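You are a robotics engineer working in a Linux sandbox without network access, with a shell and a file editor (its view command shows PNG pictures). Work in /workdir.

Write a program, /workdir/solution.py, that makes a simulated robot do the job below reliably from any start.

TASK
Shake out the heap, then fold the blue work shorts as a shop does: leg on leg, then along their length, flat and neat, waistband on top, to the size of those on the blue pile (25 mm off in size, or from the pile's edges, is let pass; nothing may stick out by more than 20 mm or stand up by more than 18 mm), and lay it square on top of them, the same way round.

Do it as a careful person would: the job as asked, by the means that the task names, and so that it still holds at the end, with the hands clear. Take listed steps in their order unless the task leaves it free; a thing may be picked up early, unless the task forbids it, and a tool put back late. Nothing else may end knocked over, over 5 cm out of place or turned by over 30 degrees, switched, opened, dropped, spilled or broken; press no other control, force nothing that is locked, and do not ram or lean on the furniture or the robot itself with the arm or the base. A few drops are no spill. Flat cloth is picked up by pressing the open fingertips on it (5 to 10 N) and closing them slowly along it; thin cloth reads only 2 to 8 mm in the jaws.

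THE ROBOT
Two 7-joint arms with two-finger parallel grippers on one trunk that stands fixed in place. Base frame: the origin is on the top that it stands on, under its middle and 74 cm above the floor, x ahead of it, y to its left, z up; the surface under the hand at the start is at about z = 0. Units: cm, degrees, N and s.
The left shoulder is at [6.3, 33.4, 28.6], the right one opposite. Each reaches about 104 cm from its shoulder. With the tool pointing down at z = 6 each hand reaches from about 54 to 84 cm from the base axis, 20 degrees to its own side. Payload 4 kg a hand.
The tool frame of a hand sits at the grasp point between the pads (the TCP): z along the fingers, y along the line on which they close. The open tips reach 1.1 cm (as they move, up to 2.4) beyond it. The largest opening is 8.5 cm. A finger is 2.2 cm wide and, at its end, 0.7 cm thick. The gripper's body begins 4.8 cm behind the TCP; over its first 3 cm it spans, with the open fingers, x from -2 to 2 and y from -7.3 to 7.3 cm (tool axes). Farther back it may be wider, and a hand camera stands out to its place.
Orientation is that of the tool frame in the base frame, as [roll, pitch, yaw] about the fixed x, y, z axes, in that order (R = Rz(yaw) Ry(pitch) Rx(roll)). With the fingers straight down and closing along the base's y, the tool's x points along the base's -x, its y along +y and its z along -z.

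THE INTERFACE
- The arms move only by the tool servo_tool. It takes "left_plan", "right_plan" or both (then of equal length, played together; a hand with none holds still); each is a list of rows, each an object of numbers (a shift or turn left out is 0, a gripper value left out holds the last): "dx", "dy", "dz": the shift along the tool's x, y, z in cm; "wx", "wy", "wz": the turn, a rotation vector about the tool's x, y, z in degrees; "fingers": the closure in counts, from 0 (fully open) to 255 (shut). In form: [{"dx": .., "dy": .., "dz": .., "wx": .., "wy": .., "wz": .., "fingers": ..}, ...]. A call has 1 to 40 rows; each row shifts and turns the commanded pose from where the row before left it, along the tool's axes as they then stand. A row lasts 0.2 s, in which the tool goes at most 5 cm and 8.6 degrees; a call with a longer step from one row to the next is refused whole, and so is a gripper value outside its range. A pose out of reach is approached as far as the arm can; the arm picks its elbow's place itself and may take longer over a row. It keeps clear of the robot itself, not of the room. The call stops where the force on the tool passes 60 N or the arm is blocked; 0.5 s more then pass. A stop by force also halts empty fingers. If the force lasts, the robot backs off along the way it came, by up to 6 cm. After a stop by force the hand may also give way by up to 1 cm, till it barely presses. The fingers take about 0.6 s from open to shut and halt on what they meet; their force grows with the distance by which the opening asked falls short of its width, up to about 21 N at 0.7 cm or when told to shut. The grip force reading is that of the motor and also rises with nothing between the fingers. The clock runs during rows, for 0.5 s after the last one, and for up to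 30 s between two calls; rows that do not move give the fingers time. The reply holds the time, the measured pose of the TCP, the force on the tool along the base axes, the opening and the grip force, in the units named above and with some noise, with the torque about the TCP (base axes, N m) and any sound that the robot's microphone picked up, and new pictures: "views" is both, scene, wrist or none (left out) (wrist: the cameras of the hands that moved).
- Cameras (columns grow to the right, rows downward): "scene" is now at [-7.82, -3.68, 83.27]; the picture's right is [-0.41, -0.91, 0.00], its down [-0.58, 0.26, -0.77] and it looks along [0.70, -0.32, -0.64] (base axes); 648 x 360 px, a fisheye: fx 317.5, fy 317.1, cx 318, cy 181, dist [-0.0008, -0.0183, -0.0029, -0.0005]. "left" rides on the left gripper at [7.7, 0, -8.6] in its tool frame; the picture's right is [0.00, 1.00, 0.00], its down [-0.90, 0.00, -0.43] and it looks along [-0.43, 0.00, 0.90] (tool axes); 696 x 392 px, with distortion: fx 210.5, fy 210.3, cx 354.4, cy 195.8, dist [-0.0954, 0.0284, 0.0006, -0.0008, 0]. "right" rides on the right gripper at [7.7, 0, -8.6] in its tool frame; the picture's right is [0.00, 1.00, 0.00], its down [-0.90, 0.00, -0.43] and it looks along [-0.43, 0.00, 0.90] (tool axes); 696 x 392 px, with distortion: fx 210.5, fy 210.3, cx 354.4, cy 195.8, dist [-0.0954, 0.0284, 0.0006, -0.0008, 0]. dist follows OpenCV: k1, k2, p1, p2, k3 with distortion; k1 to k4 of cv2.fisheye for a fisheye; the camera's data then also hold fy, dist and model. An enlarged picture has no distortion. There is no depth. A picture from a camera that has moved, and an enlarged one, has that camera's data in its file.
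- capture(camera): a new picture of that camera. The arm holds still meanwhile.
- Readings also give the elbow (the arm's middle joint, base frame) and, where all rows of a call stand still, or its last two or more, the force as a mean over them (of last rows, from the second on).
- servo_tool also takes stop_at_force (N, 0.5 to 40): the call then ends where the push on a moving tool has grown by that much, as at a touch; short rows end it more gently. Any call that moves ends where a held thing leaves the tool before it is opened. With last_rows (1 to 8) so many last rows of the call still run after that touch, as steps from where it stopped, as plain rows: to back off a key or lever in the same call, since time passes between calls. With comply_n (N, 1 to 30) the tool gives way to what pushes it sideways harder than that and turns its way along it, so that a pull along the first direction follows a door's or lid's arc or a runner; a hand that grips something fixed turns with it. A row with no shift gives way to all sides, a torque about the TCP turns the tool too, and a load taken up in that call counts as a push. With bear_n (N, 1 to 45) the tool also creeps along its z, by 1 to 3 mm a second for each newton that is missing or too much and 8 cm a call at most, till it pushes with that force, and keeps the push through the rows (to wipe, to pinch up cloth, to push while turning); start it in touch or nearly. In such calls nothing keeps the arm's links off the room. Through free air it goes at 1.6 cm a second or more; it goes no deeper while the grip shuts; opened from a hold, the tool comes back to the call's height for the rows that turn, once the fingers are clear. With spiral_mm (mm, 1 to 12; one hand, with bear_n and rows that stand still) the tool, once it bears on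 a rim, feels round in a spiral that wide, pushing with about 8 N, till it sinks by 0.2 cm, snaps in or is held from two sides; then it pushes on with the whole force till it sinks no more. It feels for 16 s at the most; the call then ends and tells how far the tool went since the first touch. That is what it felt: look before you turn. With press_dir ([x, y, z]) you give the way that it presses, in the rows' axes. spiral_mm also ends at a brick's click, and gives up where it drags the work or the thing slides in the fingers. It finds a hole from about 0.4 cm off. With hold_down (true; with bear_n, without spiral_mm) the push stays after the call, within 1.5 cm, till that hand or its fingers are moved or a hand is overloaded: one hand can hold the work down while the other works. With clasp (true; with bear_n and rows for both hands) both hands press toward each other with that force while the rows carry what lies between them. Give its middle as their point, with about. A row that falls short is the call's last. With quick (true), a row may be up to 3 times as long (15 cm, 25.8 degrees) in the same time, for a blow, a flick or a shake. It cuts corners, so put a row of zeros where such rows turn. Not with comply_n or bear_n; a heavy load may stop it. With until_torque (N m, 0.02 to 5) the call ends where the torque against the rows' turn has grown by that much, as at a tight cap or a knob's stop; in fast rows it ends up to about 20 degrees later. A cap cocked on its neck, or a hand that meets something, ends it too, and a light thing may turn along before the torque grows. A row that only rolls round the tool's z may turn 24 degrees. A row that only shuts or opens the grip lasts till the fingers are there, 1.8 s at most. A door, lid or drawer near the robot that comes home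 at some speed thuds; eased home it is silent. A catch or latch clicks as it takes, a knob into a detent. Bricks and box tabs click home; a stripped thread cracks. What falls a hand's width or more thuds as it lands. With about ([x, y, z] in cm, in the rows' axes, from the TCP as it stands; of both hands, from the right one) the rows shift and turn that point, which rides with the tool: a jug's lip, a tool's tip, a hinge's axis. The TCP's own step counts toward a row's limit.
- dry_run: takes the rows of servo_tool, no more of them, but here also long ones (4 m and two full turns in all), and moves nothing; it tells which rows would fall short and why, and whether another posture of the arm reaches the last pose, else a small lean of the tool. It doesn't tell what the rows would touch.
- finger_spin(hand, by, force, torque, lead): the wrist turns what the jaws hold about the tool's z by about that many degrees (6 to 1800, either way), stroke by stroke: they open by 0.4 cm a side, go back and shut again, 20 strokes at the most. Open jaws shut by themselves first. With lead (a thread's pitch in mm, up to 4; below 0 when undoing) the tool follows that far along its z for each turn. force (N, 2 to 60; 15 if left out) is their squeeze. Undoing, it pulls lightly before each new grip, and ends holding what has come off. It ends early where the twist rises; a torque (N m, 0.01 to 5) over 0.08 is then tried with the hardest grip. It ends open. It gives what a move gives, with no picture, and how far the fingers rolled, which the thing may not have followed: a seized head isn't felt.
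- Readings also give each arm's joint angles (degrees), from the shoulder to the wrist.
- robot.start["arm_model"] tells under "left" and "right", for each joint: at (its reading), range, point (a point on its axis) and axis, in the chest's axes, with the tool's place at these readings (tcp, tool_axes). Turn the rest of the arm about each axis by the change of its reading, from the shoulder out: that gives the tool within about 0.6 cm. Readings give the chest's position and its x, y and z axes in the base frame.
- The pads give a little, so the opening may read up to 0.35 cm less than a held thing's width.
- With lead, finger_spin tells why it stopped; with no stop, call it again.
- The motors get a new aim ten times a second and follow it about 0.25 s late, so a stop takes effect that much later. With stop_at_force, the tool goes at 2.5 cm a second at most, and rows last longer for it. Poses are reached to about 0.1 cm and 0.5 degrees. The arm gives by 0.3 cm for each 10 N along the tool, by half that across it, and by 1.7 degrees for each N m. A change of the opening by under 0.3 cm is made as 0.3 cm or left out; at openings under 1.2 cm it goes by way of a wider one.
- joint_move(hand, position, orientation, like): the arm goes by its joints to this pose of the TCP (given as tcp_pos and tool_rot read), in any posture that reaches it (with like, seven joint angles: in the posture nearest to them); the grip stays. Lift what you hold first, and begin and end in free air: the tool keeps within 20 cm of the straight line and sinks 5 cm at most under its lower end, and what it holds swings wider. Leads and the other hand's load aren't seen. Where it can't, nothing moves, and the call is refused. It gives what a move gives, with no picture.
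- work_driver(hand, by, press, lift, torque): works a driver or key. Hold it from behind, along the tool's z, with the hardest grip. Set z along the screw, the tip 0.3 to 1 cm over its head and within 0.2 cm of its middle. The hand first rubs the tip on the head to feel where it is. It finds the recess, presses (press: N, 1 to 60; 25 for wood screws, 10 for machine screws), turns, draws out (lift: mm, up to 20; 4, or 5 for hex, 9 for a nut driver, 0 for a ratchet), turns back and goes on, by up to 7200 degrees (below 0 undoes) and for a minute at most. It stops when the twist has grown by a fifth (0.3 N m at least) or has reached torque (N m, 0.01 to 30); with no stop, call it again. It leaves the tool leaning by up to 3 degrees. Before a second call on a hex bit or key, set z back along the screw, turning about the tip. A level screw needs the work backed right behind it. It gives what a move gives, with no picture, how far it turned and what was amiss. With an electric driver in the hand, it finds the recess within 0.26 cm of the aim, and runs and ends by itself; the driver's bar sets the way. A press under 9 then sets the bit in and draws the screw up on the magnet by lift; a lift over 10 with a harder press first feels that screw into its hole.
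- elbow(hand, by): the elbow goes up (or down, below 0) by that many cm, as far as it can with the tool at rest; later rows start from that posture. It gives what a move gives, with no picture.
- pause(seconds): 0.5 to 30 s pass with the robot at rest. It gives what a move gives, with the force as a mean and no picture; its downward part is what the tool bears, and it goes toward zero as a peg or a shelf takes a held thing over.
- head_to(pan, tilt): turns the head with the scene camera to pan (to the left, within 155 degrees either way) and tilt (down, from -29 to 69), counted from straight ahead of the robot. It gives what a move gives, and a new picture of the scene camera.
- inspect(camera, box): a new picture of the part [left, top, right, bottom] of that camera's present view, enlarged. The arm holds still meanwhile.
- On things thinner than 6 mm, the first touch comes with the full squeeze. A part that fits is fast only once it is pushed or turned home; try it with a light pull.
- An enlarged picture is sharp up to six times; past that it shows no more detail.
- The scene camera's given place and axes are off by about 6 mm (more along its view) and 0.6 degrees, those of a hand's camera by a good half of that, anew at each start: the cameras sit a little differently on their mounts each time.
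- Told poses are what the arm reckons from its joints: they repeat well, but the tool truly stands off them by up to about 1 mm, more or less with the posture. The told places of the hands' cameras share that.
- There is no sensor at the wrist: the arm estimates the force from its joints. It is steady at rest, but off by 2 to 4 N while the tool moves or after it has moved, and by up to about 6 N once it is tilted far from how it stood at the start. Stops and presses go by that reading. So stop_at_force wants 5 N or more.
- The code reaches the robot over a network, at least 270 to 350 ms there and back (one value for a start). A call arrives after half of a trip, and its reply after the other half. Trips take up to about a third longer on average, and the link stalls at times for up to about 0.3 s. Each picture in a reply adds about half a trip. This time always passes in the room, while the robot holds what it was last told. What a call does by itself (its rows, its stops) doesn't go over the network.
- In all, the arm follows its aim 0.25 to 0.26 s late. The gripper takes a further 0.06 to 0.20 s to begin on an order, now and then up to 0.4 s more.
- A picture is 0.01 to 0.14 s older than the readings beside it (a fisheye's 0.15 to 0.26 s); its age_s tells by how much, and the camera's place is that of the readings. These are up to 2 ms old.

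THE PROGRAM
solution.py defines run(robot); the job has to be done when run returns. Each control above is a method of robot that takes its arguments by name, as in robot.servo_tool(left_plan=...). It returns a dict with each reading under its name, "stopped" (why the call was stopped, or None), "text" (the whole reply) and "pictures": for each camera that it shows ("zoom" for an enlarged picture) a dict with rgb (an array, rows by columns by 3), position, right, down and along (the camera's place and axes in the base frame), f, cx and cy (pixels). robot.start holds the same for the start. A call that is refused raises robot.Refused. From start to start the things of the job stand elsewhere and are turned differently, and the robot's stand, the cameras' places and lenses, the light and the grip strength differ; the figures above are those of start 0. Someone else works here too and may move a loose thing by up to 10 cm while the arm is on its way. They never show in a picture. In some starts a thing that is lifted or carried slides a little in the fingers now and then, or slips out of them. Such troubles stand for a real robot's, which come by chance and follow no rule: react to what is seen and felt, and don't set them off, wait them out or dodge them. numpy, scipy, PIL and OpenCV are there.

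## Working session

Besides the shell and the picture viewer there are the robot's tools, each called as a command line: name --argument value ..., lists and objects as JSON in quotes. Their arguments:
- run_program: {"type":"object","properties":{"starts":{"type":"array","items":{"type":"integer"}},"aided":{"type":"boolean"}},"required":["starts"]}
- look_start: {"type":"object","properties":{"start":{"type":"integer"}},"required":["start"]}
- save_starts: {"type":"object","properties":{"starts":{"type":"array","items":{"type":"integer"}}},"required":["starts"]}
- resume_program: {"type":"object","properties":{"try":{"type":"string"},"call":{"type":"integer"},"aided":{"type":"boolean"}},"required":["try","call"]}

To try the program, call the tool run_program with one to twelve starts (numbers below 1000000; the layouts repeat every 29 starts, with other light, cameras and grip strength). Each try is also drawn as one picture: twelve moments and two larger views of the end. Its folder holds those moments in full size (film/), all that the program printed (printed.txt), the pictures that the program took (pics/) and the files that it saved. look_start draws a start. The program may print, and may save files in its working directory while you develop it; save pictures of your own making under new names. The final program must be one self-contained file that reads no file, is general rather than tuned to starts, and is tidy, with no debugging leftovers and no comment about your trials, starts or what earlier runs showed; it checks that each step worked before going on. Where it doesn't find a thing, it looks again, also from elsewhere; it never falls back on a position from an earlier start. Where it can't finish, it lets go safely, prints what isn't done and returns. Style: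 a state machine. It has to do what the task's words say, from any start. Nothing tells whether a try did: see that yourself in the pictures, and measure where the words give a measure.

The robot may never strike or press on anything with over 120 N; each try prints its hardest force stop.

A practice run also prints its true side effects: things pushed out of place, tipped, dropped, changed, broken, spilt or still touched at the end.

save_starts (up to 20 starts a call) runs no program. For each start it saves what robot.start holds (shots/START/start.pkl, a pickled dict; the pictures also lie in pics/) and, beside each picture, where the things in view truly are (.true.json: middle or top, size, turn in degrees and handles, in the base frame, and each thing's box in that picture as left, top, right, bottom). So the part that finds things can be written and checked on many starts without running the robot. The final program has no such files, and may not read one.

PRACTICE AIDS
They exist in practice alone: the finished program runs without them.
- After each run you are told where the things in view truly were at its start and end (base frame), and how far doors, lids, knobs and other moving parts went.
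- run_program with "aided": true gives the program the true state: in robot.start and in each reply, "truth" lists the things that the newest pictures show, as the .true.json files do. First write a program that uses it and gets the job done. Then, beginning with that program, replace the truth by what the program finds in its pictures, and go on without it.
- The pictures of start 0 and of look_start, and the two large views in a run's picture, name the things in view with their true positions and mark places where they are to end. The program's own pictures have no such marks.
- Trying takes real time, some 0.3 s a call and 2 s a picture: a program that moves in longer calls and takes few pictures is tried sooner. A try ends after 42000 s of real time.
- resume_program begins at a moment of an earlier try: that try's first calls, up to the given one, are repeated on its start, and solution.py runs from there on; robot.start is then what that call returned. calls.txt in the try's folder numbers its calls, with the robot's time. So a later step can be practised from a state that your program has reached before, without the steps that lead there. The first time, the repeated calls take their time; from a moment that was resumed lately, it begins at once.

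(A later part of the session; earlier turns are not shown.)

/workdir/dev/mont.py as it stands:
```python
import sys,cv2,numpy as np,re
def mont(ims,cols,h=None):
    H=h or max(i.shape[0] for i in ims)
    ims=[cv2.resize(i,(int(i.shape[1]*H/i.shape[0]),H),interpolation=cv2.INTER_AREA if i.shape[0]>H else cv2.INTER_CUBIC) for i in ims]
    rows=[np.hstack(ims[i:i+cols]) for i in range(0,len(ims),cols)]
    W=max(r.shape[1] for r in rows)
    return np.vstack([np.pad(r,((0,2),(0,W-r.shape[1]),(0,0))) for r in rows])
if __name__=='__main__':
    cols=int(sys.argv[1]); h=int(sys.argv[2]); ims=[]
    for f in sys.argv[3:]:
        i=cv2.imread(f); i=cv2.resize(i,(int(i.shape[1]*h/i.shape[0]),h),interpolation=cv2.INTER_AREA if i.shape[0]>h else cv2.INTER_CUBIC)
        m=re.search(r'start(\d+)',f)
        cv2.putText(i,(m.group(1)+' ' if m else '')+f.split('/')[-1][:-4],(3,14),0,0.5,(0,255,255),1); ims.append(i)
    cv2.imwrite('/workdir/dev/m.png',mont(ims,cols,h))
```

```bash
cd /workdir && cat src/d_job.py src/z_dev.py src/variants.py
```

```text
# ---------------------------------------------------------------- the job

# The shorts, leg on leg: first axis from the waist to the hems, second axis from
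# the middle fold to the side seams.
HALVED = np.array([(0, 0), (0, 18), (4, 18), (26, 26.5), (45.5, 30), (45.5, 3), (26, 0)])
WAIST, HEM = HALVED[1], HALVED[4]
CROSS_FOLD = 27.3                       # from the waist
GRIP_ALONG, GRIP_IN, GRIP_OPENING = 3.6, 1.6, 5.0


def short_of(value, least):
    return np.maximum(least - value, 0)


def awkward(hand, points, near=34, far=66):
    span = dist(points, shoulder(hand)[:2])
    return short_of(span, near) + short_of(far, span)


def best_spot(cost, angles):
    """The origin and angle with the least cost(at); at(u, v) gives that point of each choice."""
    origins = np.stack(np.meshgrid(np.arange(14, 72.0), np.arange(-50, 46.0)), -1).reshape(-1, 2)
    choices = []
    for angle in angles:
        costs = cost(lambda u, v: origins + placed((u, v), (0, 0), angle), angle)
        choices.append((costs.min(), angle, costs.argmin()))
    least, angle, index = min(choices)
    log('spot', origins[index], angle, round(least, 1))  #DEV
    return origins[index], float(angle)


class Job:
    """The states of the job. Each does one step, checks it and names the next."""

    def __init__(self, robot):
        self.robot = robot
        self.arms = Arms(robot)
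        self.eye = Eye(robot, self.arms)
        self.random = np.random.default_rng(0)

    # ---- where to work

    def tight(self, points, margin):
        return short_of(value_at(self.eye.room, points), margin)

    def tail_spot(self, holder, picker):
        """Where the tail of the hanging shorts is to land, and which way they are drawn from there."""
        eye = np.asarray(self.eye.wide["position"])[:2]

        def cost(at, angle):
            tip = at(0, 0)
            behind = sum(short_of(value_at(self.eye.off_pile, eye + k * (tip - eye)), 4) for k in (1.25, 1.5))
            total = (3 * self.tight(tip, 9) + self.tight(at(10, 0), 7) + 0.5 * behind + 2 * short_of(tip[:, 0], 32)
                     + awkward(picker, tip, 38, 62) + awkward(holder, tip, 46, 62)
                     + awkward(holder, at(34, 0), 34, 66) + 0.05 * abs(angle - 75 * SIDE[holder]))
            if holder == picker:
                total += 2 * short_of(value_at(self.eye.open_table, at(34, 0)), 14)
            return total
        return best_spot(cost, SIDE[holder] * np.arange(35, 106, 10))

    def triangle_spot(self):
        def cost(at, angle):
            return (3 * self.tight(at(0, 0), 7) + 3 * self.tight(at(41, -18), 6) + self.tight(at(8, 0), 8)
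                    + self.tight(at(20, -10), 4) + 2 * short_of(at(0, 0)[:, 0], 28)
                    + awkward("left", at(0, 0)) + awkward("right", at(41, -18))
                    + awkward("left", at(41, 47), 34, 78) + 0.5 * awkward("right", at(-4, -18), 26)
                    + 0.5 * awkward("left", at(-4, 47), 26) + 0.03 * abs(angle)
                    + 0.7 * short_of(at(0, 0)[:, 1], -12))
        return best_spot(cost, np.arange(-50, 41, 5))

    def spread_spot(self):
        def cost(at, angle):
            return (3 * self.tight(at(0, 0), 7) + 3 * self.tight(at(21.5, -34), 7) + self.tight(at(8, -2), 7)
                    + self.tight(at(11, -17), 4) + 2 * short_of(at(0, 0)[:, 0], 29)
                    + awkward("left", at(0, 0)) + awkward("right", at(21.5, -34))
                    + 0.5 * awkward("left", at(45, 12), 34, 80) + 0.5 * awkward("right", at(45, -25), 34, 80)
                    + 0.5 * awkward("right", at(-3, -25), 24) + 0.5 * awkward("left", at(-3, 12), 24)
                    + short_of(at(-3, -25)[:, 0], 22) + 0.03 * abs(angle)
                    + 0.7 * short_of(at(0, 0)[:, 1], -12))
        return best_spot(cost, np.arange(-50, 41, 5))

    def halved_spot(self):
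        def cost(at, angle):
            return (4 * short_of(value_at(self.eye.open_table, at(0, 0)), 2) + 4 * self.tight(at(*WAIST), 3)
                    + 3 * self.tight(at(*HEM), 4) + 3 * self.tight(at(CROSS_FOLD, 0), 5)
                    + 2 * self.tight(at(0, 0), 1) + self.tight(at(12, 0), 2)
                    + 3 * self.tight(at(CROSS_FOLD, 26), 5) + self.tight(at(15, 21), 3) + self.tight(at(30, 14), 8)
                    + awkward("right", at(CROSS_FOLD, 2), 24, 68) + awkward("left", at(CROSS_FOLD, 25), 24, 68)
                    + 0.5 * self.tight(at(45, 3), 1) + 0.5 * self.tight(at(45, 16), 1)
                    + 3 * short_of(at(*HEM)[:, 0], 19) + 3 * short_of(at(CROSS_FOLD, 26)[:, 0], 21)
                    + 0.6 * awkward("right", at(3.5, 17), 32) + 2 * awkward("right", at(3.5, 17), 22)
                    + 0.6 * awkward("left", at(42, 28), 32) + 2 * awkward("left", at(42, 28), 22)
                    + 0.3 * short_of(90, angle) + 0.05 * abs(angle - 80))
        return best_spot(cost, np.arange(50, 106, 5))

    # ---- moves with both hands

    def pair(self, middle, z, span, angle, yaws=None, make=aloft):
        """Poses for two hands abreast, facing along an angle."""
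        return {hand: make(hand, placed((0, SIDE[hand] * span / 2), middle, angle), z,
                           angle + (yaws or {}).get(hand, 0)) for hand in HANDS}

    def lift(self, z, hands=HANDS):
        return {hand: eased(hand, raised(self.arms.poses[hand], max(0, z - self.arms.poses[hand][2])))
                for hand in hands}

    def check_hold(self, hands=HANDS):
        for hand in hands:
            if not self.arms.holds(hand):
                raise Setback("the %s hand has lost the cloth" % hand)

    def hang_taut(self, middle, z, angle, least, most):
        """Lifts the cloth between the hands, draws it taut and shakes it out."""
        arms = self.arms
        span = min(arms.span(), least)
        arms.move(self.lift(20), self.pair(middle, z, span, angle), step=8)
        self.check_hold()
        span = arms.stretch(most + 4) - 0.6
        self.check_hold()
        if not least < span < most:
            raise Setback("the hands hold the wrong places, %.0f cm apart" % span)
        arms.move(self.pair(middle, z, span, angle))
        arms.shake(HANDS)
        return span

    # ---- states

    def look_round(self):
        arms, eye = self.arms, self.eye
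        arms.home()
        eye.aim(0, 52)
        eye.survey()
        eye.calibrate()
        arms.withdraw(fingers=0)
        eye.survey()
        view = eye.view(z=PILE_TOP)
        fit = find_pile(view.picture, sum(eye.on_table(view.cloth, 150)) > 0, view.hidden)
        log('pile', fit)  #DEV
        eye.set_pile(*fit[1:])
        return self.take_heap

    def take_heap(self):
        arms, eye = self.arms, self.eye
        view = eye.view(z=2)
        mask = eye.shorts(view)
        inner = depth(mask)
        spots = GRID[(inner > min(3, 0.7 * inner.max())) & (eye.open_table > 3)]
        spot = spots[self.random.integers(len(spots))]
        hand = "right" if awkward("right", spot) < awkward("left", spot) + 3 else "left"
        show('heap', view, mask, [spot])  #DEV
        arms.pinch({hand: (spot, bearing(spot - shoulder(hand)[:2]))}, 8.5, over=0.5, force=5)
        self.check_hold([hand])
        self.holder = hand
        return self.take_hem

    def take_tail(self, picker):
        """Hangs the shorts from one hand, shakes them, trails them and pinches their lowest point."""
        arms, eye, holder = self.arms, self.eye, self.holder
        tip, angle = self.tail_spot(holder, picker)
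        yaw, top = bearing(tip - shoulder(holder)[:2]), 79
        other = OTHER[holder]
        arms.move(self.lift(30, [holder]), {holder: aloft(holder, tip, top, yaw), other: arms.rest_pose(other)},
                  step=8)
        arms.shake([holder])
        self.check_hold([holder])
        camera = np.asarray(eye.wide["position"], float)
        ahead = bearing(tip - camera[:2])
        view = eye.view(z=0)
        seen = local(GRID[opened(view.cloth & ~eye.pile_mask, 0.75)], camera[:2], ahead)
        seen = seen[(abs(seen[:, 1]) < 0.25 * seen[:, 0]) & (seen[:, 0] > 25), 0]
        gap = camera[2] * (1 - dist(tip, camera[:2]) / seen.min()) if len(seen) else 30
        length = top - np.clip(gap, 5, 42)
        note('hang L %.1f' % length)  #DEV
        end = placed((34, 0), tip, angle)
        arms.move({holder: aloft(holder, tip, length + 1, yaw)}, {holder: aloft(holder, end, length - 27, yaw)},
                  step=6)
        if picker == holder:
            arms.move({holder: aloft(holder, end, 12, yaw)})
            arms.withdraw([holder], fingers=0)
        view = eye.around([tip, placed((15, 0), tip, angle)], 24)
        mask = eye.shorts(view)
        point = farthest(mask, -heading(angle))
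        inward = unit(GRID[mask & (dist(GRID, point) < 5)].mean(0) - point)
        spot = point + 2.5 * inward
        show('tail', view, mask, [spot])  #DEV
        if value_at(eye.open_table, spot) < 1:
            raise Setback("the tail hangs off the table")
        out = bearing(spot - shoulder(picker)[:2])
        arms.pinch({picker: (spot, out + wrap(bearing(inward) - out, 180))}, 7.0)
        self.check_hold([picker])

    def take_hem(self):
        self.take_tail("left")
        if self.holder != "left":
            self.arms.move(self.lift(22, ["left"]))
            self.arms.play({"right": [self.arms.poses["right"]] * 2}, 0)
        self.holder = "left"
        return self.take_waist

    def take_waist(self):
        self.take_tail("right")
        return self.take_seam

    def take_seam(self):
        """Stretches the shorts from hem to far waist corner, lays them down and pinches a side seam."""
        arms, eye = self.arms, self.eye
        tip, angle = self.triangle_spot()
        span = self.hang_taut(placed((8, 12), tip, angle), 54, angle, 52, 76)

        def above(u, z):
            return self.pair(placed((u, span / 2 - 18), tip, angle), z, span - 1, angle)

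        last = above(40, 6)
        last["right"] = level("right", last["right"][:2], 1.2, angle)
        arms.move(above(-4, 44), above(34, 7), last, step=6)
        self.check_hold()
        waist = arms.xy("right")
        arms.play({hand: [arms.poses[hand]] * 2 for hand in HANDS}, closure(4))
        arms.withdraw()
        view = eye.around([tip, waist], 20)
        mask = eye.shorts(view)
        hem = farthest(mask, -heading(angle))
        waist = farthest(mask, heading(angle - 56), waist)
        self.pinch_seam(view, mask, waist, hem)
        self.swaps = 0
        return self.spread

    def seam_grips(self, mask, waist, hem):
        if not 32 < dist(waist, hem) < 53:
            raise Setback("the corners lie %.0f cm apart" % dist(waist, hem))
        return {"left": seam_grip(mask, hem, waist, "left"), "right": seam_grip(mask, waist, hem, "right")}

    def pinch_seam(self, view, mask, waist, hem):
        grips = self.seam_grips(mask, waist, hem)
        show('seam', view, mask, [waist, hem], grips)  #DEV
        self.arms.pinch(grips, GRIP_OPENING)
        self.check_hold()

    def spread(self):
        """Shakes the shorts out by one side seam and spreads them, the other seam toward the robot."""
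        arms, eye = self.arms, self.eye
        tip, angle = self.spread_spot()
        span = self.hang_taut(placed((10, -6.5), tip, angle), 63, angle, 30, 47)

        def above(u, z):
            return self.pair(placed((u, -6.5), tip, angle), z, span, angle)

        arms.move(above(-3, 59), above(46, 12), step=6)
        self.check_hold()
        view = eye.around([tip, placed((21.5, -34), tip, angle), placed((40, 0), tip, angle)], 20)
        mask = eye.shorts(view)
        hem = farthest(mask, heading(angle + 165))
        waist = farthest(mask, heading(angle - 120), placed((21.5, -34), hem, angle))
        self.free_seam = self.seam_grips(mask, waist, hem)
        show('spread', view, mask, [waist, hem], self.free_seam)  #DEV
        if self.swaps < VAR['swaps']:
            self.swaps += 1
            arms.move(above(36, 9), step=6)
            arms.play({hand: [arms.poses[hand]] * 2 for hand in HANDS}, closure(GRIP_OPENING))
            arms.pinch(self.free_seam, GRIP_OPENING)
            self.check_hold()
            return self.spread
        return self.fold_legs

    def lay_seam_down(self):
        """Lets go of a seam that is held just over the table, leaving its corners flat."""
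        arms = self.arms
        slides = {hand: SIDE[hand] * heading(arms.yaw(hand) + 90) * (GRIP_OPENING - 1) / 2 for hand in HANDS}
        if VAR['press']:
            arms.unpinch(slides, GRIP_OPENING + 0.5)
        else:
            arms.play({hand: [shifted(arms.poses[hand], s * slides[hand]) for s in (0.3, 0.6, 1, 1)] for hand in HANDS},
                      np.linspace(closure(1.0), closure(GRIP_OPENING + 0.5), 4)[1:])

    def fold_legs(self):
        """Lays the held seam on the other one and pinches both."""
        arms = self.arms
        ends = {}
        for hand, (xy, yaw) in self.free_seam.items():
            ends[hand] = level(hand, xy - SIDE[hand] * heading(yaw + 90) * (GRIP_OPENING - 1) / 2, 1.2, yaw)
        heights = {"left": 22, "right": 14}
        stations = [{hand: raised((1 - t) * arms.poses[hand] + t * ends[hand], 0) for hand in HANDS} for t in (0.3, 0.55, 0.88)]
        for station, share in zip(stations, (0.9, 1.0, 0.3)):
            for hand in HANDS:
                station[hand][2] = share * heights[hand]
        arms.move(*stations, ends, step=4.8)
        self.check_hold()
        self.lay_seam_down()
        if VAR['look']:  #DEV
            arms.withdraw(); view = self.eye.around([g[0] for g in self.free_seam.values()] + [(55, -10)], 20)  #DEV
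            show('stack', view, self.eye.shorts(view), [], self.free_seam); arms.pinch(self.free_seam, GRIP_OPENING, 0.4)  #DEV
        else:  #DEV
            arms.gather(HANDS, GRIP_OPENING + 0.5)
        self.check_hold()
        return self.lay_halved

    def lay_halved(self):
        """Hangs the shorts by both side seams, so that leg lies on leg, and lays them flat."""
        arms, eye = self.arms, self.eye
        origin, angle = self.halved_spot()
        waist, hem = placed([WAIST, HEM], origin, angle)
        facing = bearing(hem - waist) - 90
        middle = (waist + hem) / 2 + GRIP_IN * heading(facing)
        span = self.hang_taut(placed((30, 0), middle, facing), 38, facing, 30, 47)

        def above(u, z, make=aloft):
            return self.pair(placed((u, 0), middle, facing), z, span, facing, make=make)

        arms.move(above(34, 29), above(7, 3.5, level), above(0, 0.9, level), step=4.8)
        self.check_hold()
        self.lay_seam_down()
        arms.withdraw()
        view = eye.around(placed(HALVED, origin, angle), 8)
        mask = eye.shorts(view)
        fit = fit_outline(HALVED, mask, view.hidden | eye.pile_mask, [np.r_[origin, angle]])
        log('halved', fit)  #DEV
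        show('halved', view, mask, [], None, placed(HALVED, *fit[1:]))  #DEV
        self.halved = mask, fit[1], fit[2]
        return self.fold_across

    def fold_across(self):
        """Pinches both ends of the cross fold, lifts it and lays the shorts on the pile."""
        arms, eye = self.arms, self.eye
        mask, origin, angle = self.halved
        points = local(GRID[mask], origin, angle)
        line = points[abs(points[:, 0] - CROSS_FOLD) < 1.5, 1]
        opening = VAR['open']
        inset = GRIP_IN if VAR['case'] == 1 else opening / 2 + 1.0
        across = {"left": np.percentile(line, 99.5) - inset, "right": np.percentile(line, 0.5) + inset}
        turn = -90 if VAR['case'] == 1 else 0
        arms.pinch({hand: (placed((CROSS_FOLD, v), origin, angle), angle + turn) for hand, v in across.items()},
                   opening, over=0.4, force=VAR['force'])
        self.check_hold()
        centre, pile_angle = eye.pile
        facing = pile_angle - 90
        narrow = 0 if VAR['case'] == 1 else opening - 2
        span = across["left"] - across["right"] - narrow
        end = placed((-15.5 + (across["left"] + across["right"]) / 2, -13.9 + 2.0), centre, pile_angle)
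        yaws = dict.fromkeys(HANDS, turn)

        def above(u, z):
            return self.pair(placed((u, 0), end, facing), PILE_TOP + z, span, facing, yaws)

        here = (arms.xy("left") + arms.xy("right")) / 2
        arms.move(self.pair(here, 33, span, angle, yaws), step=4.8)
        side_look(self, 'hang')  #DEV
        self.check_hold()
        arms.move(above(-31, 32), above(-31, 32), above(-31, 28), above(-6, 4.5), above(0, 2.0), step=4.8)
        self.check_hold()
        note('placed')  #DEV
        arms.play({hand: [arms.poses[hand]] * 3 for hand in HANDS}, closure(4.0))
        if VAR['wipe']:
            arms.move({hand: shifted(arms.poses[hand], 6 * heading(facing)) for hand in HANDS}, step=1.5)
        arms.withdraw()
        final_look(self)  #DEV
        return None


def run(robot):
    job = Job(robot)
    begin(job)  #DEV
    state, setbacks = job.look_round, 0
    while state is not None:
        try:
            log('==', state.__name__)  #DEV
            state = state()
        except Setback as setback:
            log('SETBACK', setback); note('setback')  #DEV
            setbacks += 1
            if setbacks > 1 or job.arms.reply['time'] > 130: return
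            job.arms.play({hand: [job.arms.poses[hand]] * 2 for hand in HANDS}, 0)
            job.arms.withdraw()
            state = job.take_heap


# ---- development hooks
import os, time, traceback
_D = {'n': 0, 't0': time.time(), 'truth': None, 'f': None}
def log(*a):
    _D['f'] = _D['f'] or open('log.txt', 'w'); _D['f'].write(' '.join(map(str, a)) + '\n'); _D['f'].flush()
def seen_truth(reply):
    for t in reply.get('truth') or []:
        if t['name'] == 'blue work shorts': _D['truth'] = t
def note(tag):
    L = _D['job'].arms.reply; P = _D['job'].arms.poses
    log(tag, 't', L['time'], 'cpu', round(time.time() - _D['t0']), *[f"| {h[0]} {P[h].round(1).tolist()} F{np.round(L[h+'_ft_force']).astype(int).tolist()} w{L[h+'_width']} J{np.round(L[h+'_joint angles']).astype(int).tolist()}".replace(', ', ',') for h in HANDS])
def tell():
    t = _D['truth']
    if t: log('   T', t['own_corners'], 'neck', t['neck'], 'top', t['top_z'], 'open', t['lies_open'], 'box', [c[:2] for c in t['corners']])
def show(tag, view, mask, pts=(), grips=None, poly=None, z=0.5):
    _D['n'] += 1; p = view.picture; S = 2
    G = cv2.resize(GRID.astype('f4'), None, fx=S, fy=S, interpolation=cv2.INTER_LINEAR)
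    im, ok = sample(p, p['rgb'], lifted(G, z)); im = np.clip(im * (125 / np.median(im[ok])), 0, 255).astype('u1')
    c = lambda q: tuple(int(v) for v in cell(q) * S + 0.5)
    if mask is not None:
        cv2.drawContours(im, [k * S for k in cv2.findContours(mask.astype('u1'), 0, 1)[0]], -1, (0, 200, 0), 1)
    for q in pts: cv2.circle(im, c(q), 4, (255, 0, 255), 1)
    for q, yaw in (grips or {}).values():
        for s in (1, -1):
            m = q + s * 2.5 * heading(yaw + 90); cv2.line(im, c(m - 1.1 * heading(yaw)), c(m + 1.1 * heading(yaw)), (255, 255, 255), 2)
    if poly is not None: cv2.polylines(im, [np.array([c(q) for q in poly])], True, (255, 80, 80), 1)
    if _D['truth']:
        for i, q in enumerate(_D['truth']['own_corners']): cv2.circle(im, c(q[:2]), 2, (255, 0, 0) if i < 2 else (255, 255, 0), -1)
    m = mask if mask is not None and mask.any() else filled(poly)
    mid = (GRID[m].min(0) + GRID[m].max(0)) / 2; x, y = c(mid); H = 280 if tag != 'final' else 200
    im = cv2.copyMakeBorder(im, H, H, H, H, 0)[y:y + 2 * H, x:x + 2 * H]
    cv2.imwrite('v%02d_%s.jpg' % (_D['n'], tag), im[..., ::-1]); note('show ' + tag); tell()
def side_look(job, tag):
    a = job.arms; mid = (a.poses['left'][:3] + a.poses['right'][:3]) / 2 - [0, 0, 12]
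    p = job.eye.enlarged(mid + 24 * np.r_[np.eye(3), -np.eye(3)]); _D['n'] += 1
    cv2.imwrite('v%02d_%s.jpg' % (_D['n'], tag), p['rgb'][..., ::-1]); note(tag); tell()
def final_look(job):
    c, a = job.eye.pile; v = job.eye.around([c], 27, z=4.5)
    show('final', v, None, poly=placed([(-15.85, -13.9), (15.85, -13.9), (15.85, 13.9), (-15.85, 13.9)], c, a), z=4.5)
    t = _D['truth']
    if t:
        log('FINAL own', local(np.array(t['own_corners'] + [t['neck']])[:, :2], c, a).round(1).tolist(), 'z', [q[2] for q in t['own_corners']], 'top', t['top_z'])
        log('FINAL box', local(np.array(t['corners'])[:, :2], c, a).round(1).tolist())
    h = 'right'; spot = placed((-30, 0), c, a); yaw = a
    job.arms.move({h: eased(h, np.r_[spot, 10, yaw, 50 * heading(yaw)])}, fingers=0)
    p = job.robot.capture(camera=h)['pictures'][h]; _D['n'] += 1
    cv2.imwrite('v%02d_side.jpg' % _D['n'], p['rgb'][..., ::-1]); job.arms.withdraw([h])
VAR = {}
def begin(job):
    _D['job'] = job; st = int(os.getcwd().split('start')[-1]); job.random = np.random.default_rng(st)
    VAR.update(VARIANTS.get(st, VARIANTS['*'])); log('VAR', VAR)
_run = run
def run(robot):
    try: _run(robot)
    except Exception: log(traceback.format_exc()); raise
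def V(swaps, press, look, case, op, force, wipe): return dict(swaps=swaps, press=press, look=look, case=case, open=op, force=force, wipe=wipe)
VARIANTS = {'*': V(0,1,1,1,5,7,0),
 1: V(0,1,1,1,5,7,0), 2: V(1,1,1,1,5,7,1), 3: V(0,0,1,2,5,7,0), 4: V(1,0,1,1,7,10,0), 6: V(0,1,0,2,7,10,0), 7: V(1,1,0,1,7,7,1),
 13: V(1,1,1,2,5,10,1), 14: V(0,1,0,1,5,10,1), 15: V(1,1,0,1,4,10,0), 24: V(1,1,1,1,6,7,0), 12: V(1,1,0,2,5,7,0), 20: V(0,1,1,1,5,7,1)}
```

```bash
cd /workdir && cat exp/head.py exp/mk.sh exp/see.sh && for f in x10 x11 x12 x13; do echo "#### $f"; cat exp/$f.py; done
```

```text
# ---- experiment harness
import pickle, sys
sys.path.insert(0, '/workdir/dev'); import cam
def restore(robot, run_dir):
    job = Job(robot); _D['job'] = job; eye = job.eye
    f = run_dir + '/eye.pkl'
    if not os.path.exists(f):
        txt = open(run_dir + '/log.txt').read().split('\n')
        eye.error = np.array([l for l in txt if l.startswith('calib')][0].split('[')[1].strip(']').split(), float)
        eye.wide = cam.load(run_dir + '/pics/014_scene.png')
        pic = corrected(eye.wide, eye.error); wood, eye.tone = tones(pic)
        hidden = View(pic, eye.tone, [], 0).hidden
        eye.table = filled(find_table(pic, wood, hidden)); eye.open_table = depth(eye.table & ~hidden)
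        v = View(pic, eye.tone, [], PILE_TOP)
        eye.set_pile(*find_pile(pic, sum(eye.on_table(v.cloth, 150)) > 0, v.hidden)[1:])
        pickle.dump({k: x for k, x in vars(eye).items() if k not in ('robot', 'arms')}, open(f, 'wb'))
    vars(eye).update(pickle.load(open(f, 'rb')))
    return job
def snap(job, tag, centre, r, z=0.0):
    p = job.eye.enlarged(np.r_[centre, z] + r * np.r_[np.eye(3)[:2], -np.eye(3)[:2]]); _D['n'] += 1
    cv2.imwrite('v%02d_%s.jpg' % (_D['n'], tag), p['rgb'][..., ::-1]); note(tag); tell(); return p
def corner(i): return np.array(_D['truth']['own_corners'][i][:2])
def _run(robot): exp(robot)
def find_corner(mask, way, near=None, within=16):
    apex = farthest(mask, way, near, within)
    for _ in range(2):
        inward = unit(GRID[mask & (dist(GRID, apex) < 6)].mean(0) - apex)
        apex = farthest(mask, -inward, apex, 4)
    return apex, bearing(inward)
def near_yaw(hand, xy, yaw):
    out = bearing(xy - shoulder(hand)[:2]); return out + wrap(yaw - out, 180)
def wrist(job, hand, tag):
    p = job.robot.capture(camera=hand)['pictures'][hand]; _D['n'] += 1
    cv2.imwrite('v%02d_%s.jpg' % (_D['n'], tag), p['rgb'][..., ::-1])
def lay_path(L, end, drag=8):
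    """(u, z) of the hands; u = 0 at the end."""
    T = L + drag
    return [(-T, L + 2.5), (-T + 13, L - 2.5), (-T + 24, L - 11), (-5, end + 3.5), (0, end)]
def edge_corners(mask, back, pts_within=None):
    pts = GRID[mask]; a = bearing(back)
    q = local(pts, (0, 0), a); q = q[q[:, 0] > q[:, 0].max() - 8]
    c0 = q[(q[:, 0] + q[:, 1]).argmax()]; c1 = q[(q[:, 0] - q[:, 1]).argmax()]
    return placed([c0, c1], (0, 0), a)
def open_marks(mask, waist, angle):
    """waist corners, crotch, and for a station u the gap's ends."""
    right, left = edge_corners(mask, heading(angle + 180))[::1]
    if (left - right) @ heading(angle + 90) < 0: left, right = right, left
    mid = (left + right) / 2
    us, vs = np.arange(-4, 52, 0.25), np.arange(-16, 16.1, 0.25)
    lat = np.stack(np.meshgrid(us, vs, indexing='ij'), -1)
    inside = value_at(mask.astype('f4'), placed(lat, mid, angle)) > 0.5
    near = abs(vs) < 7
    edge = np.array([us[inside[:, j].argmax()] for j in np.where(near)[0]])
    slope, u0 = np.polyfit(vs[near], edge, 1)
    rows = [i for i in range(len(us)) if us[i] > 18 and not inside[i, abs(vs) < 6].all()]
    i0 = rows[0]; v = vs[(~inside[i0]) & (abs(vs) < 6)].mean(); crotch = (us[i0], v)
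    gaps = []
    for i in range(i0 + 4, len(us)):
        j = np.abs(vs - v).argmin(); lo = hi = j
        while lo > 0 and not inside[i, lo]: lo -= 1
        while hi < len(vs) - 1 and not inside[i, hi]: hi += 1
        if gaps and (vs[hi] - gaps[-1][2] > 1.2 or gaps[-1][1] - vs[lo] > 1.2): break
        gaps.append((us[i], vs[lo], vs[hi])); v = (vs[lo] + vs[hi]) / 2
    return mid, u0, np.degrees(np.arctan(slope)), crotch, np.array(gaps)
def pat(job, hand, xy, yaw, z, force, slide=None, tag='pat', opening=0):
    arms = job.arms; low = level(hand, xy, z, yaw)
    up = {hand: raised(arms.poses[hand], max(0, z + 5 - arms.poses[hand][2]))}
    far = dist(arms.xy(hand), xy) > 15
    arms.move(up, *(arms.swing(up, {hand: raised(low, 6)}) if far else [{hand: raised(low, 5)}]), {hand: low}, {hand: low}, fingers=closure(opening))
    here = arms.poses[hand]
    rows = [here] * 4 + ([shifted(here, np.array(slide) * t) for t in np.linspace(0, 1, 6)[1:]] if slide is not None else [])
    arms.play({hand: rows}, bear_n=force); note('pressed')
    arms.move({hand: raised(arms.poses[hand], 7)})
    snap(job, tag, xy, 14, z)
cd /workdir; cat src/a_geo.py src/b_arms.py src/c_eye.py src/d_job.py src/z_dev.py src/variants.py exp/head.py exp/$1.py > solution.py; python3 -m py_compile solution.py
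cd /workdir; d=$(ls -d runs/* | tail -1); date; echo $d; sed -E 's/ box .*//' $d/log.txt | cut -c1-230; tail -${3:-3} $d/calls.txt | tr '\n' ';'; python3 dev/mont.py ${1:-3} ${2:-480} $d/v*.jpg
#### x10
def exp(robot):
    job = restore(robot, '/workdir/runs/013_start2'); arms = job.arms; eye = job.eye
    P = lambda x, z, sp=50: job.pair(np.array([x, -14.]), z, sp, 0)
    arms.move(P(42, 52)); arms.shake(HANDS, 8)
    arms.move(P(32, 44), P(32, 43), P(45, 38), P(56, 29), P(71, 13), step=9)
    view = eye.around([(35, -14), (60, -14)], 30); mask = eye.shorts(view)
    right, left = edge_corners(mask, heading(180)); log(right, left, dist(right, left))
    show('hh', view, mask, [right, left])
    arms.play({h: [arms.poses[h]] * 2 for h in HANDS}, closure(5))
    a = bearing(left - right)
    grips = {'left': (placed((-2.0, -2.7), left, a), a - 180), 'right': (placed((2.0, -2.7), right, a), a - 180)}
    arms.pinch(grips, 5)
    sp = arms.span() - 0.3; yaws = dict.fromkeys(HANDS, -90)
    W = lambda x, z, make=aloft: job.pair(np.array([x, -15.]), z, sp, 0, yaws, make)
    arms.move(job.lift(14), W(52, 56), step=8); arms.shake(HANDS, 8); side_look(job, 'hang')
    arms.move(W(72, 50), *[W(30 - u, z) for u, z in lay_path(41.5, 1.0, 6)[:-1]], W(30, 1.0, level), step=7)
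    snap(job, 'laid', (50, -15), 34)
    arms.play({h: [arms.poses[h]] * 3 for h in HANDS}, closure(5.5))
    arms.withdraw()
    view = eye.around([(30, -15), (72, -15)], 32); show('open', view, eye.shorts(view))
    snap(job, 'waist', (32, -15), 24)
#### x11
def exp(robot):
    job = restore(robot, '/workdir/runs/013_start2'); arms = job.arms; eye = job.eye
    view = eye.around([(30, -15), (72, -15)], 32); mask = eye.shorts(view)
    mid, u0, skew, crotch, gaps = open_marks(mask, None, 0.0); log(mid, u0, skew, crotch, gaps[::8].tolist(), gaps[-1])
    g = gaps[np.abs(gaps[:, 0] - (gaps[-1, 0] - 3.0)).argmin()]
    hem = placed((g[0], (g[1] + g[2]) / 2), mid, 0); waist = placed((u0 + 2.2, 1.0), mid, 0); skew = 0.5
    g1 = gaps[np.abs(gaps[:, 2] - gaps[:, 1] - 6.5).argmin()]; first = placed((g1[0], (g1[1] + g1[2]) / 2), mid, 0)
    grips = {'left': (hem, 0.0), 'right': (waist, -skew)}
    show('grips', view, mask, [], grips)
    low = level('left', first, 0.5, 0)
    arms.move(*arms.swing({'left': arms.poses['left']}, {'left': raised(low, 11)}), {'left': raised(low, 2.5)}, {'left': low}, {'left': low}, fingers=0)
    counts = np.r_[[0] * 4, np.linspace(0, closure(2.5), 5)[1:]]
    arms.play({'left': [arms.poses['left']] * len(counts)}, counts, bear_n=6); note('stroke')
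    arms.move({'left': raised(arms.poses['left'], 1.5)}, {'left': raised(arms.poses['left'], 10)}, fingers=closure(3.2)); snap(job, 'stroke', hem, 14)
    wrist(job, 'left', 'stroke')
    arms.pinch(grips, 6.0)
    wrist(job, 'left', 'hem')
    sp = arms.span() - 0.3
    def P(y, z, make=aloft):
        h = placed((sp / 2, y), (51, -14), 8); w = placed((-sp / 2, y), (51, -14), 8)
        return {'left': make('left', h, z, 8), 'right': make('right', w, z, 8)}
    arms.move(job.lift(8), P(0, 38), step=7); arms.shake(HANDS, 7)
    side_look(job, 'hang')
    arms.move(P(11, 31), *[P(-19 - u, z) for u, z in lay_path(24.5, 1.2, 7)[:-1]], P(-19, 1.2, level), step=7)
    arms.play({h: [arms.poses[h]] * 3 for h in HANDS}, closure(4))
    arms.withdraw()
    view = eye.around([(30, -20), (72, -20)], 22); show('halved', view, eye.shorts(view))
    snap(job, 'half', (52, -18), 28)
#### x12
def exp(robot):
    job = restore(robot, '/workdir/runs/013_start2'); arms = job.arms; eye = job.eye
    view = eye.around([(30, -20), (72, -20)], 22); mask = eye.shorts(view)
    pat(job, 'right', (33, -37), 8, 1.2, 15)
    pat(job, 'right', (33, -36), 8, 1.2, 4, (-0.5, 3.5), 'wipe')
    o, a = np.array([31.0, -38.5]), 8.0
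    pts = local(GRID[mask], o, a); line = pts[abs(pts[:, 0] - 25.0) < 1.0, 1]; lo, hi = line.min(), line.max(); log(lo, hi)
    grips = {'left': (placed((25.2, hi - 2.2), o, a), a - 90), 'right': (placed((25.2, lo + 2.2), o, a), a - 90)}
    show('grips', view, mask, [], grips)
    arms.pinch(grips, 6, over=0.4, force=9)
    sp = arms.span() + 0.8; log('span', sp)
    yaws = {'left': -90, 'right': -90}
    P = lambda c, z, f: job.pair(np.array(c, float), z, sp, f, yaws)
    here = (arms.xy('left') + arms.xy('right')) / 2
    arms.move(P(here, 12, a), P((46, -12), 36, 0), step=6); arms.shake(HANDS, 7)
    side_look(job, 'hang')
    c, pa = eye.pile; f = pa - 90
    end = placed((-15.3 + (hi - lo + 0.8) / 2, -13.9 + 4.0), c, pa); at = lambda u: placed((u, 0), end, f)
    arms.move(P(at(-31), 34, f), P(at(-31), 34, f), *[P(at(u), z + 3.2, f) for u, z in lay_path(23.5, 2.5, 7)], step=6)
    snap(job, 'placed', c, 24, 4)
    arms.play({h: [arms.poses[h]] * 2 + [shifted(arms.poses[h], k * heading(f)) for k in (2, 4, 6)] for h in HANDS}, closure(3.5))
    arms.withdraw()
    final_look(job); snap(job, 'end', c, 24, 4)
#### x13
def exp(robot):
    job = restore(robot, '/workdir/runs/013_start2'); arms = job.arms; eye = job.eye
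    c, pa = eye.pile; f = pa - 90
    def pats(spots, z, opening, yaw):
        lows = [{h: level(h, placed(p, c, pa), z, yaw) for h, p in s.items()} for s in spots]
        up = lambda s, d=4: {h: raised(p, d) for h, p in s.items()}
        here = {h: raised(arms.poses[h], max(0, 12 - arms.poses[h][2])) for h in HANDS}
        arms.move(here, *arms.swing(here, up(lows[0], 7)), fingers=closure(opening))
        for s in lows:
            arms.move(up(s), s, s, s, step=4.8); note('down'); arms.move(up(s, 5))
        snap(job, 'pats', c, 20, 4)
    pats([{'left': (8, -11.5), 'right': (-12, -11.5)}], 4.3, 4.5, f - 90 + 90)
    pats([{'left': (4, -11), 'right': (-14, -7)}, {'left': (1.5, 9.5), 'right': (-13, 9.5)}], 4.0, 3.5, f)
    arms.withdraw(); final_look(job); snap(job, 'end', c, 24, 4)
```

resume_program --try "029_start2" --call 81 --aided true

```text
start 2: the program ran to its end; ended at 249 s after 16 calls; force stops 0; side effects: none; picture: runs/030_start2/film.png
truly, at the start (base frame, cm): blue work shorts middle [60.0, -19.2, 3.2], its own corners (two of the hem, then the upper outer ends) [[54.3, -16.6, 0.1], [58.9, -26.7, 0.1], [57.1, -28.9, 2.6], [50.1, -17.3, 0.5]], the middle of its top edge [61.2, -27.7, 4.5], 19% lying open; folded blue work shorts middle [57.2, 22.9, 2.4], turned 102.0 degrees; folded blue work shorts middle [58.9, 22.6, 0.8], turned 100.0 degrees
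truly, at the end (base frame, cm): blue work shorts middle [60.7, 20.8, 4.4], its own corners (two of the hem, then the upper outer ends) [[52.6, 32.3, 3.9], [47.5, 29.9, 3.9], [47.0, 21.7, 3.3], [46.2, 24.4, 4.8]], the middle of its top edge [49.0, 6.9, 5.2], 31% lying open
```

```bash
cd /workdir && sh exp/see.sh 2 560; cat runs/030_start2/printed.txt | tail; tail -8 runs/029_start2/log.txt | cut -c1-300
```

```text
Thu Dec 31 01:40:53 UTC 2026
runs/030_start2
down t 222.9 cpu 420 | l [66.9,33.2,4.3,11.7,0.1,-0.1] F[-1,0,0] w4.56 J[4,53,9,67,-8,60,-6] | r [71.0,13.6,4.7,11.6,19.2,4.2] F[0,-1,0] w4.48 J[41,69,9,35,1,58,-28]
pats t 224.8 cpu 436 | l [66.9,33.2,9.2,12.2,-0.3,-0.2] F[1,-1,0] w4.51 J[4,50,9,64,-8,66,-7] | r [71.1,13.7,9.6,11.6,19.7,4.3] F[-1,-1,-1] w4.48 J[42,66,9,32,1,64,-28]
   T [[52.6, 32.3, 3.9], [47.5, 29.9, 3.9], [47.0, 21.7, 3.3], [46.3, 24.2, 6.1]] neck [49.1, 7.3, 5.8] top 7.1 open 0.31
down t 229.9 cpu 451 | l [67.4,29.2,4.1,11.8,0.3,-0.1] F[1,-1,2] w3.51 J[7,54,8,66,-8,60,-10] | r [67.0,10.7,4.2,11.7,9.8,2.3] F[0,1,1] w3.48 J[39,68,6,35,-1,68,-25]
down t 234.9 cpu 485 | l [47.7,22.6,4.0,11.7,0.0,0.3] F[0,0,2] w3.56 J[20,36,9,109,-8,36,-18] | r [50.8,8.4,4.2,11.7,-0.1,-0.1] F[-1,0,1] w3.48 J[44,54,3,67,-3,60,-29]
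pats t 236.1 cpu 503 | l [47.8,22.6,9.0,11.8,0.1,-0.2] F[0,-1,-1] w3.51 J[21,30,10,106,-7,44,-18] | r [50.7,8.4,9.1,11.7,0.0,-0.1] F[-1,0,-1] w3.48 J[44,50,3,64,-3,65,-29]
   T [[52.6, 32.3, 3.9], [47.5, 29.9, 3.9], [47.0, 21.7, 3.3], [46.2, 24.4, 4.8]] neck [49.0, 6.9, 5.2] top 7.1 open 0.31
show final t 240.2 cpu 508 | l [40.1,55.9,26.0,0.2,-0.3,-0.1] F[-2,-1,-1] w3.51 J[-21,16,17,93,-5,72,39] | r [40.4,-56.1,25.8,0.4,-0.2,0.3] F[0,0,-3] w3.48 J[-25,16,12,92,-4,72,38]
   T [[52.6, 32.3, 3.9], [47.5, 29.9, 3.9], [47.0, 21.7, 3.3], [46.2, 24.4, 4.8]] neck [49.0, 6.9, 5.2] top 7.1 open 0.31
FINAL own [[10.0, 2.7], [8.7, 8.2], [0.8, 10.4], [3.6, 10.6], [-14.1, 11.5]] z [3.9, 3.9, 3.3, 4.8] top 7.1
FINAL
end t 248.4 cpu 516 | l [40.1,55.9,26.0,0.2,-0.3,-0.1] F[-1,-1,-2] w3.51 J[-21,16,17,93,-5,72,39] | r [39.9,-55.8,26.2,-0.1,-0.1,-0.2] F[0,-1,-1] w8.48 J[-24,15,13,93,-3,72,38]
   T [[52.6, 32.3, 3.9], [47.5, 29.9, 3.9], [47.0, 21.7, 3.3], [46.2, 24.4, 4.8]] neck [49.0, 6.9, 5.2] top 7.1 open 0.31
95 244.4 s capture;96 248.4 s servo_tool;97 248.7 s inspect;   T [[52.6, 32.3, 3.9], [47.4, 30.1, 3.8], [46.3, 22.0, 3.3], [44.7, 24.2, 5.4]] neck [47.1, 6.9, 5.5] top 9.2 open 0.29 box [[70.6, 9.3], [66.1, 38.2], [47.2, 31.4], [47.4, 5.1]]
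SHORT 77.6 time: 211.3 | left_tcp_pos: [71.06, 35.33, 16.47] | left_tool_rot: [179.9, 0.4, -77.9] | left_ft_force: [0.1, -1.5, -0.8] | left_wrist_torque: [0.13, 0.19, -0.08] | left_width: 3.51 | left_grip_force: 0.0 | left_joint angles: [-4.3, 54.8, -6.6, 45.5, 5.9, 80.0, 77.3] | left_elbow: [40.2, 
show final t 216.3 cpu 684 | l [40.0,56.1,25.9,-0.2,0.1,-0.2] F[1,-1,0] w3.51 J[-26,16,11,93,-3,72,38] | r [40.2,-56.1,25.5,0.0,0.3,0.5] F[0,0,-1] w3.48 J[-27,16,10,93,-4,71,38]
   T [[52.6, 32.3, 3.9], [47.5, 29.9, 3.9], [47.0, 21.7, 3.3], [46.3, 24.2, 6.1]] neck [49.1, 7.3, 5.8] top 7.9 open 0.3 box [[73.0, 10.0], [67.9, 38.0], [47.2, 31.3], [49.4, 5.3]]
FINAL own [[10.0, 2.7], [8.7, 8.2], [0.8, 10.4], [3.4, 10.6], [-13.7, 11.3]] z [3.9, 3.9, 3.3, 6.1] top 7.9
FINAL box [[-16.0, -12.7], [12.5, -13.4], [10.2, 8.2], [-15.7, 11.4]]
end t 224.2 cpu 691 | l [40.0,56.1,25.9,-0.2,0.1,-0.2] F[0,-1,1] w3.51 J[-26,16,11,93,-3,72,38] | r [40.0,-55.7,26.1,-0.1,-0.3,0.0] F[0,-1,0] w8.48 J[-29,15,6,93,-2,72,36]
   T [[52.6, 32.3, 3.9], [47.5, 29.9, 3.9], [47.0, 21.7, 3.3], [46.3, 24.2, 6.1]] neck [49.1, 7.3, 5.8] top 7.9 open 0.3 box [[73.0, 10.0], [67.9, 38.0], [47.2, 31.3], [49.4, 5.3]]
```

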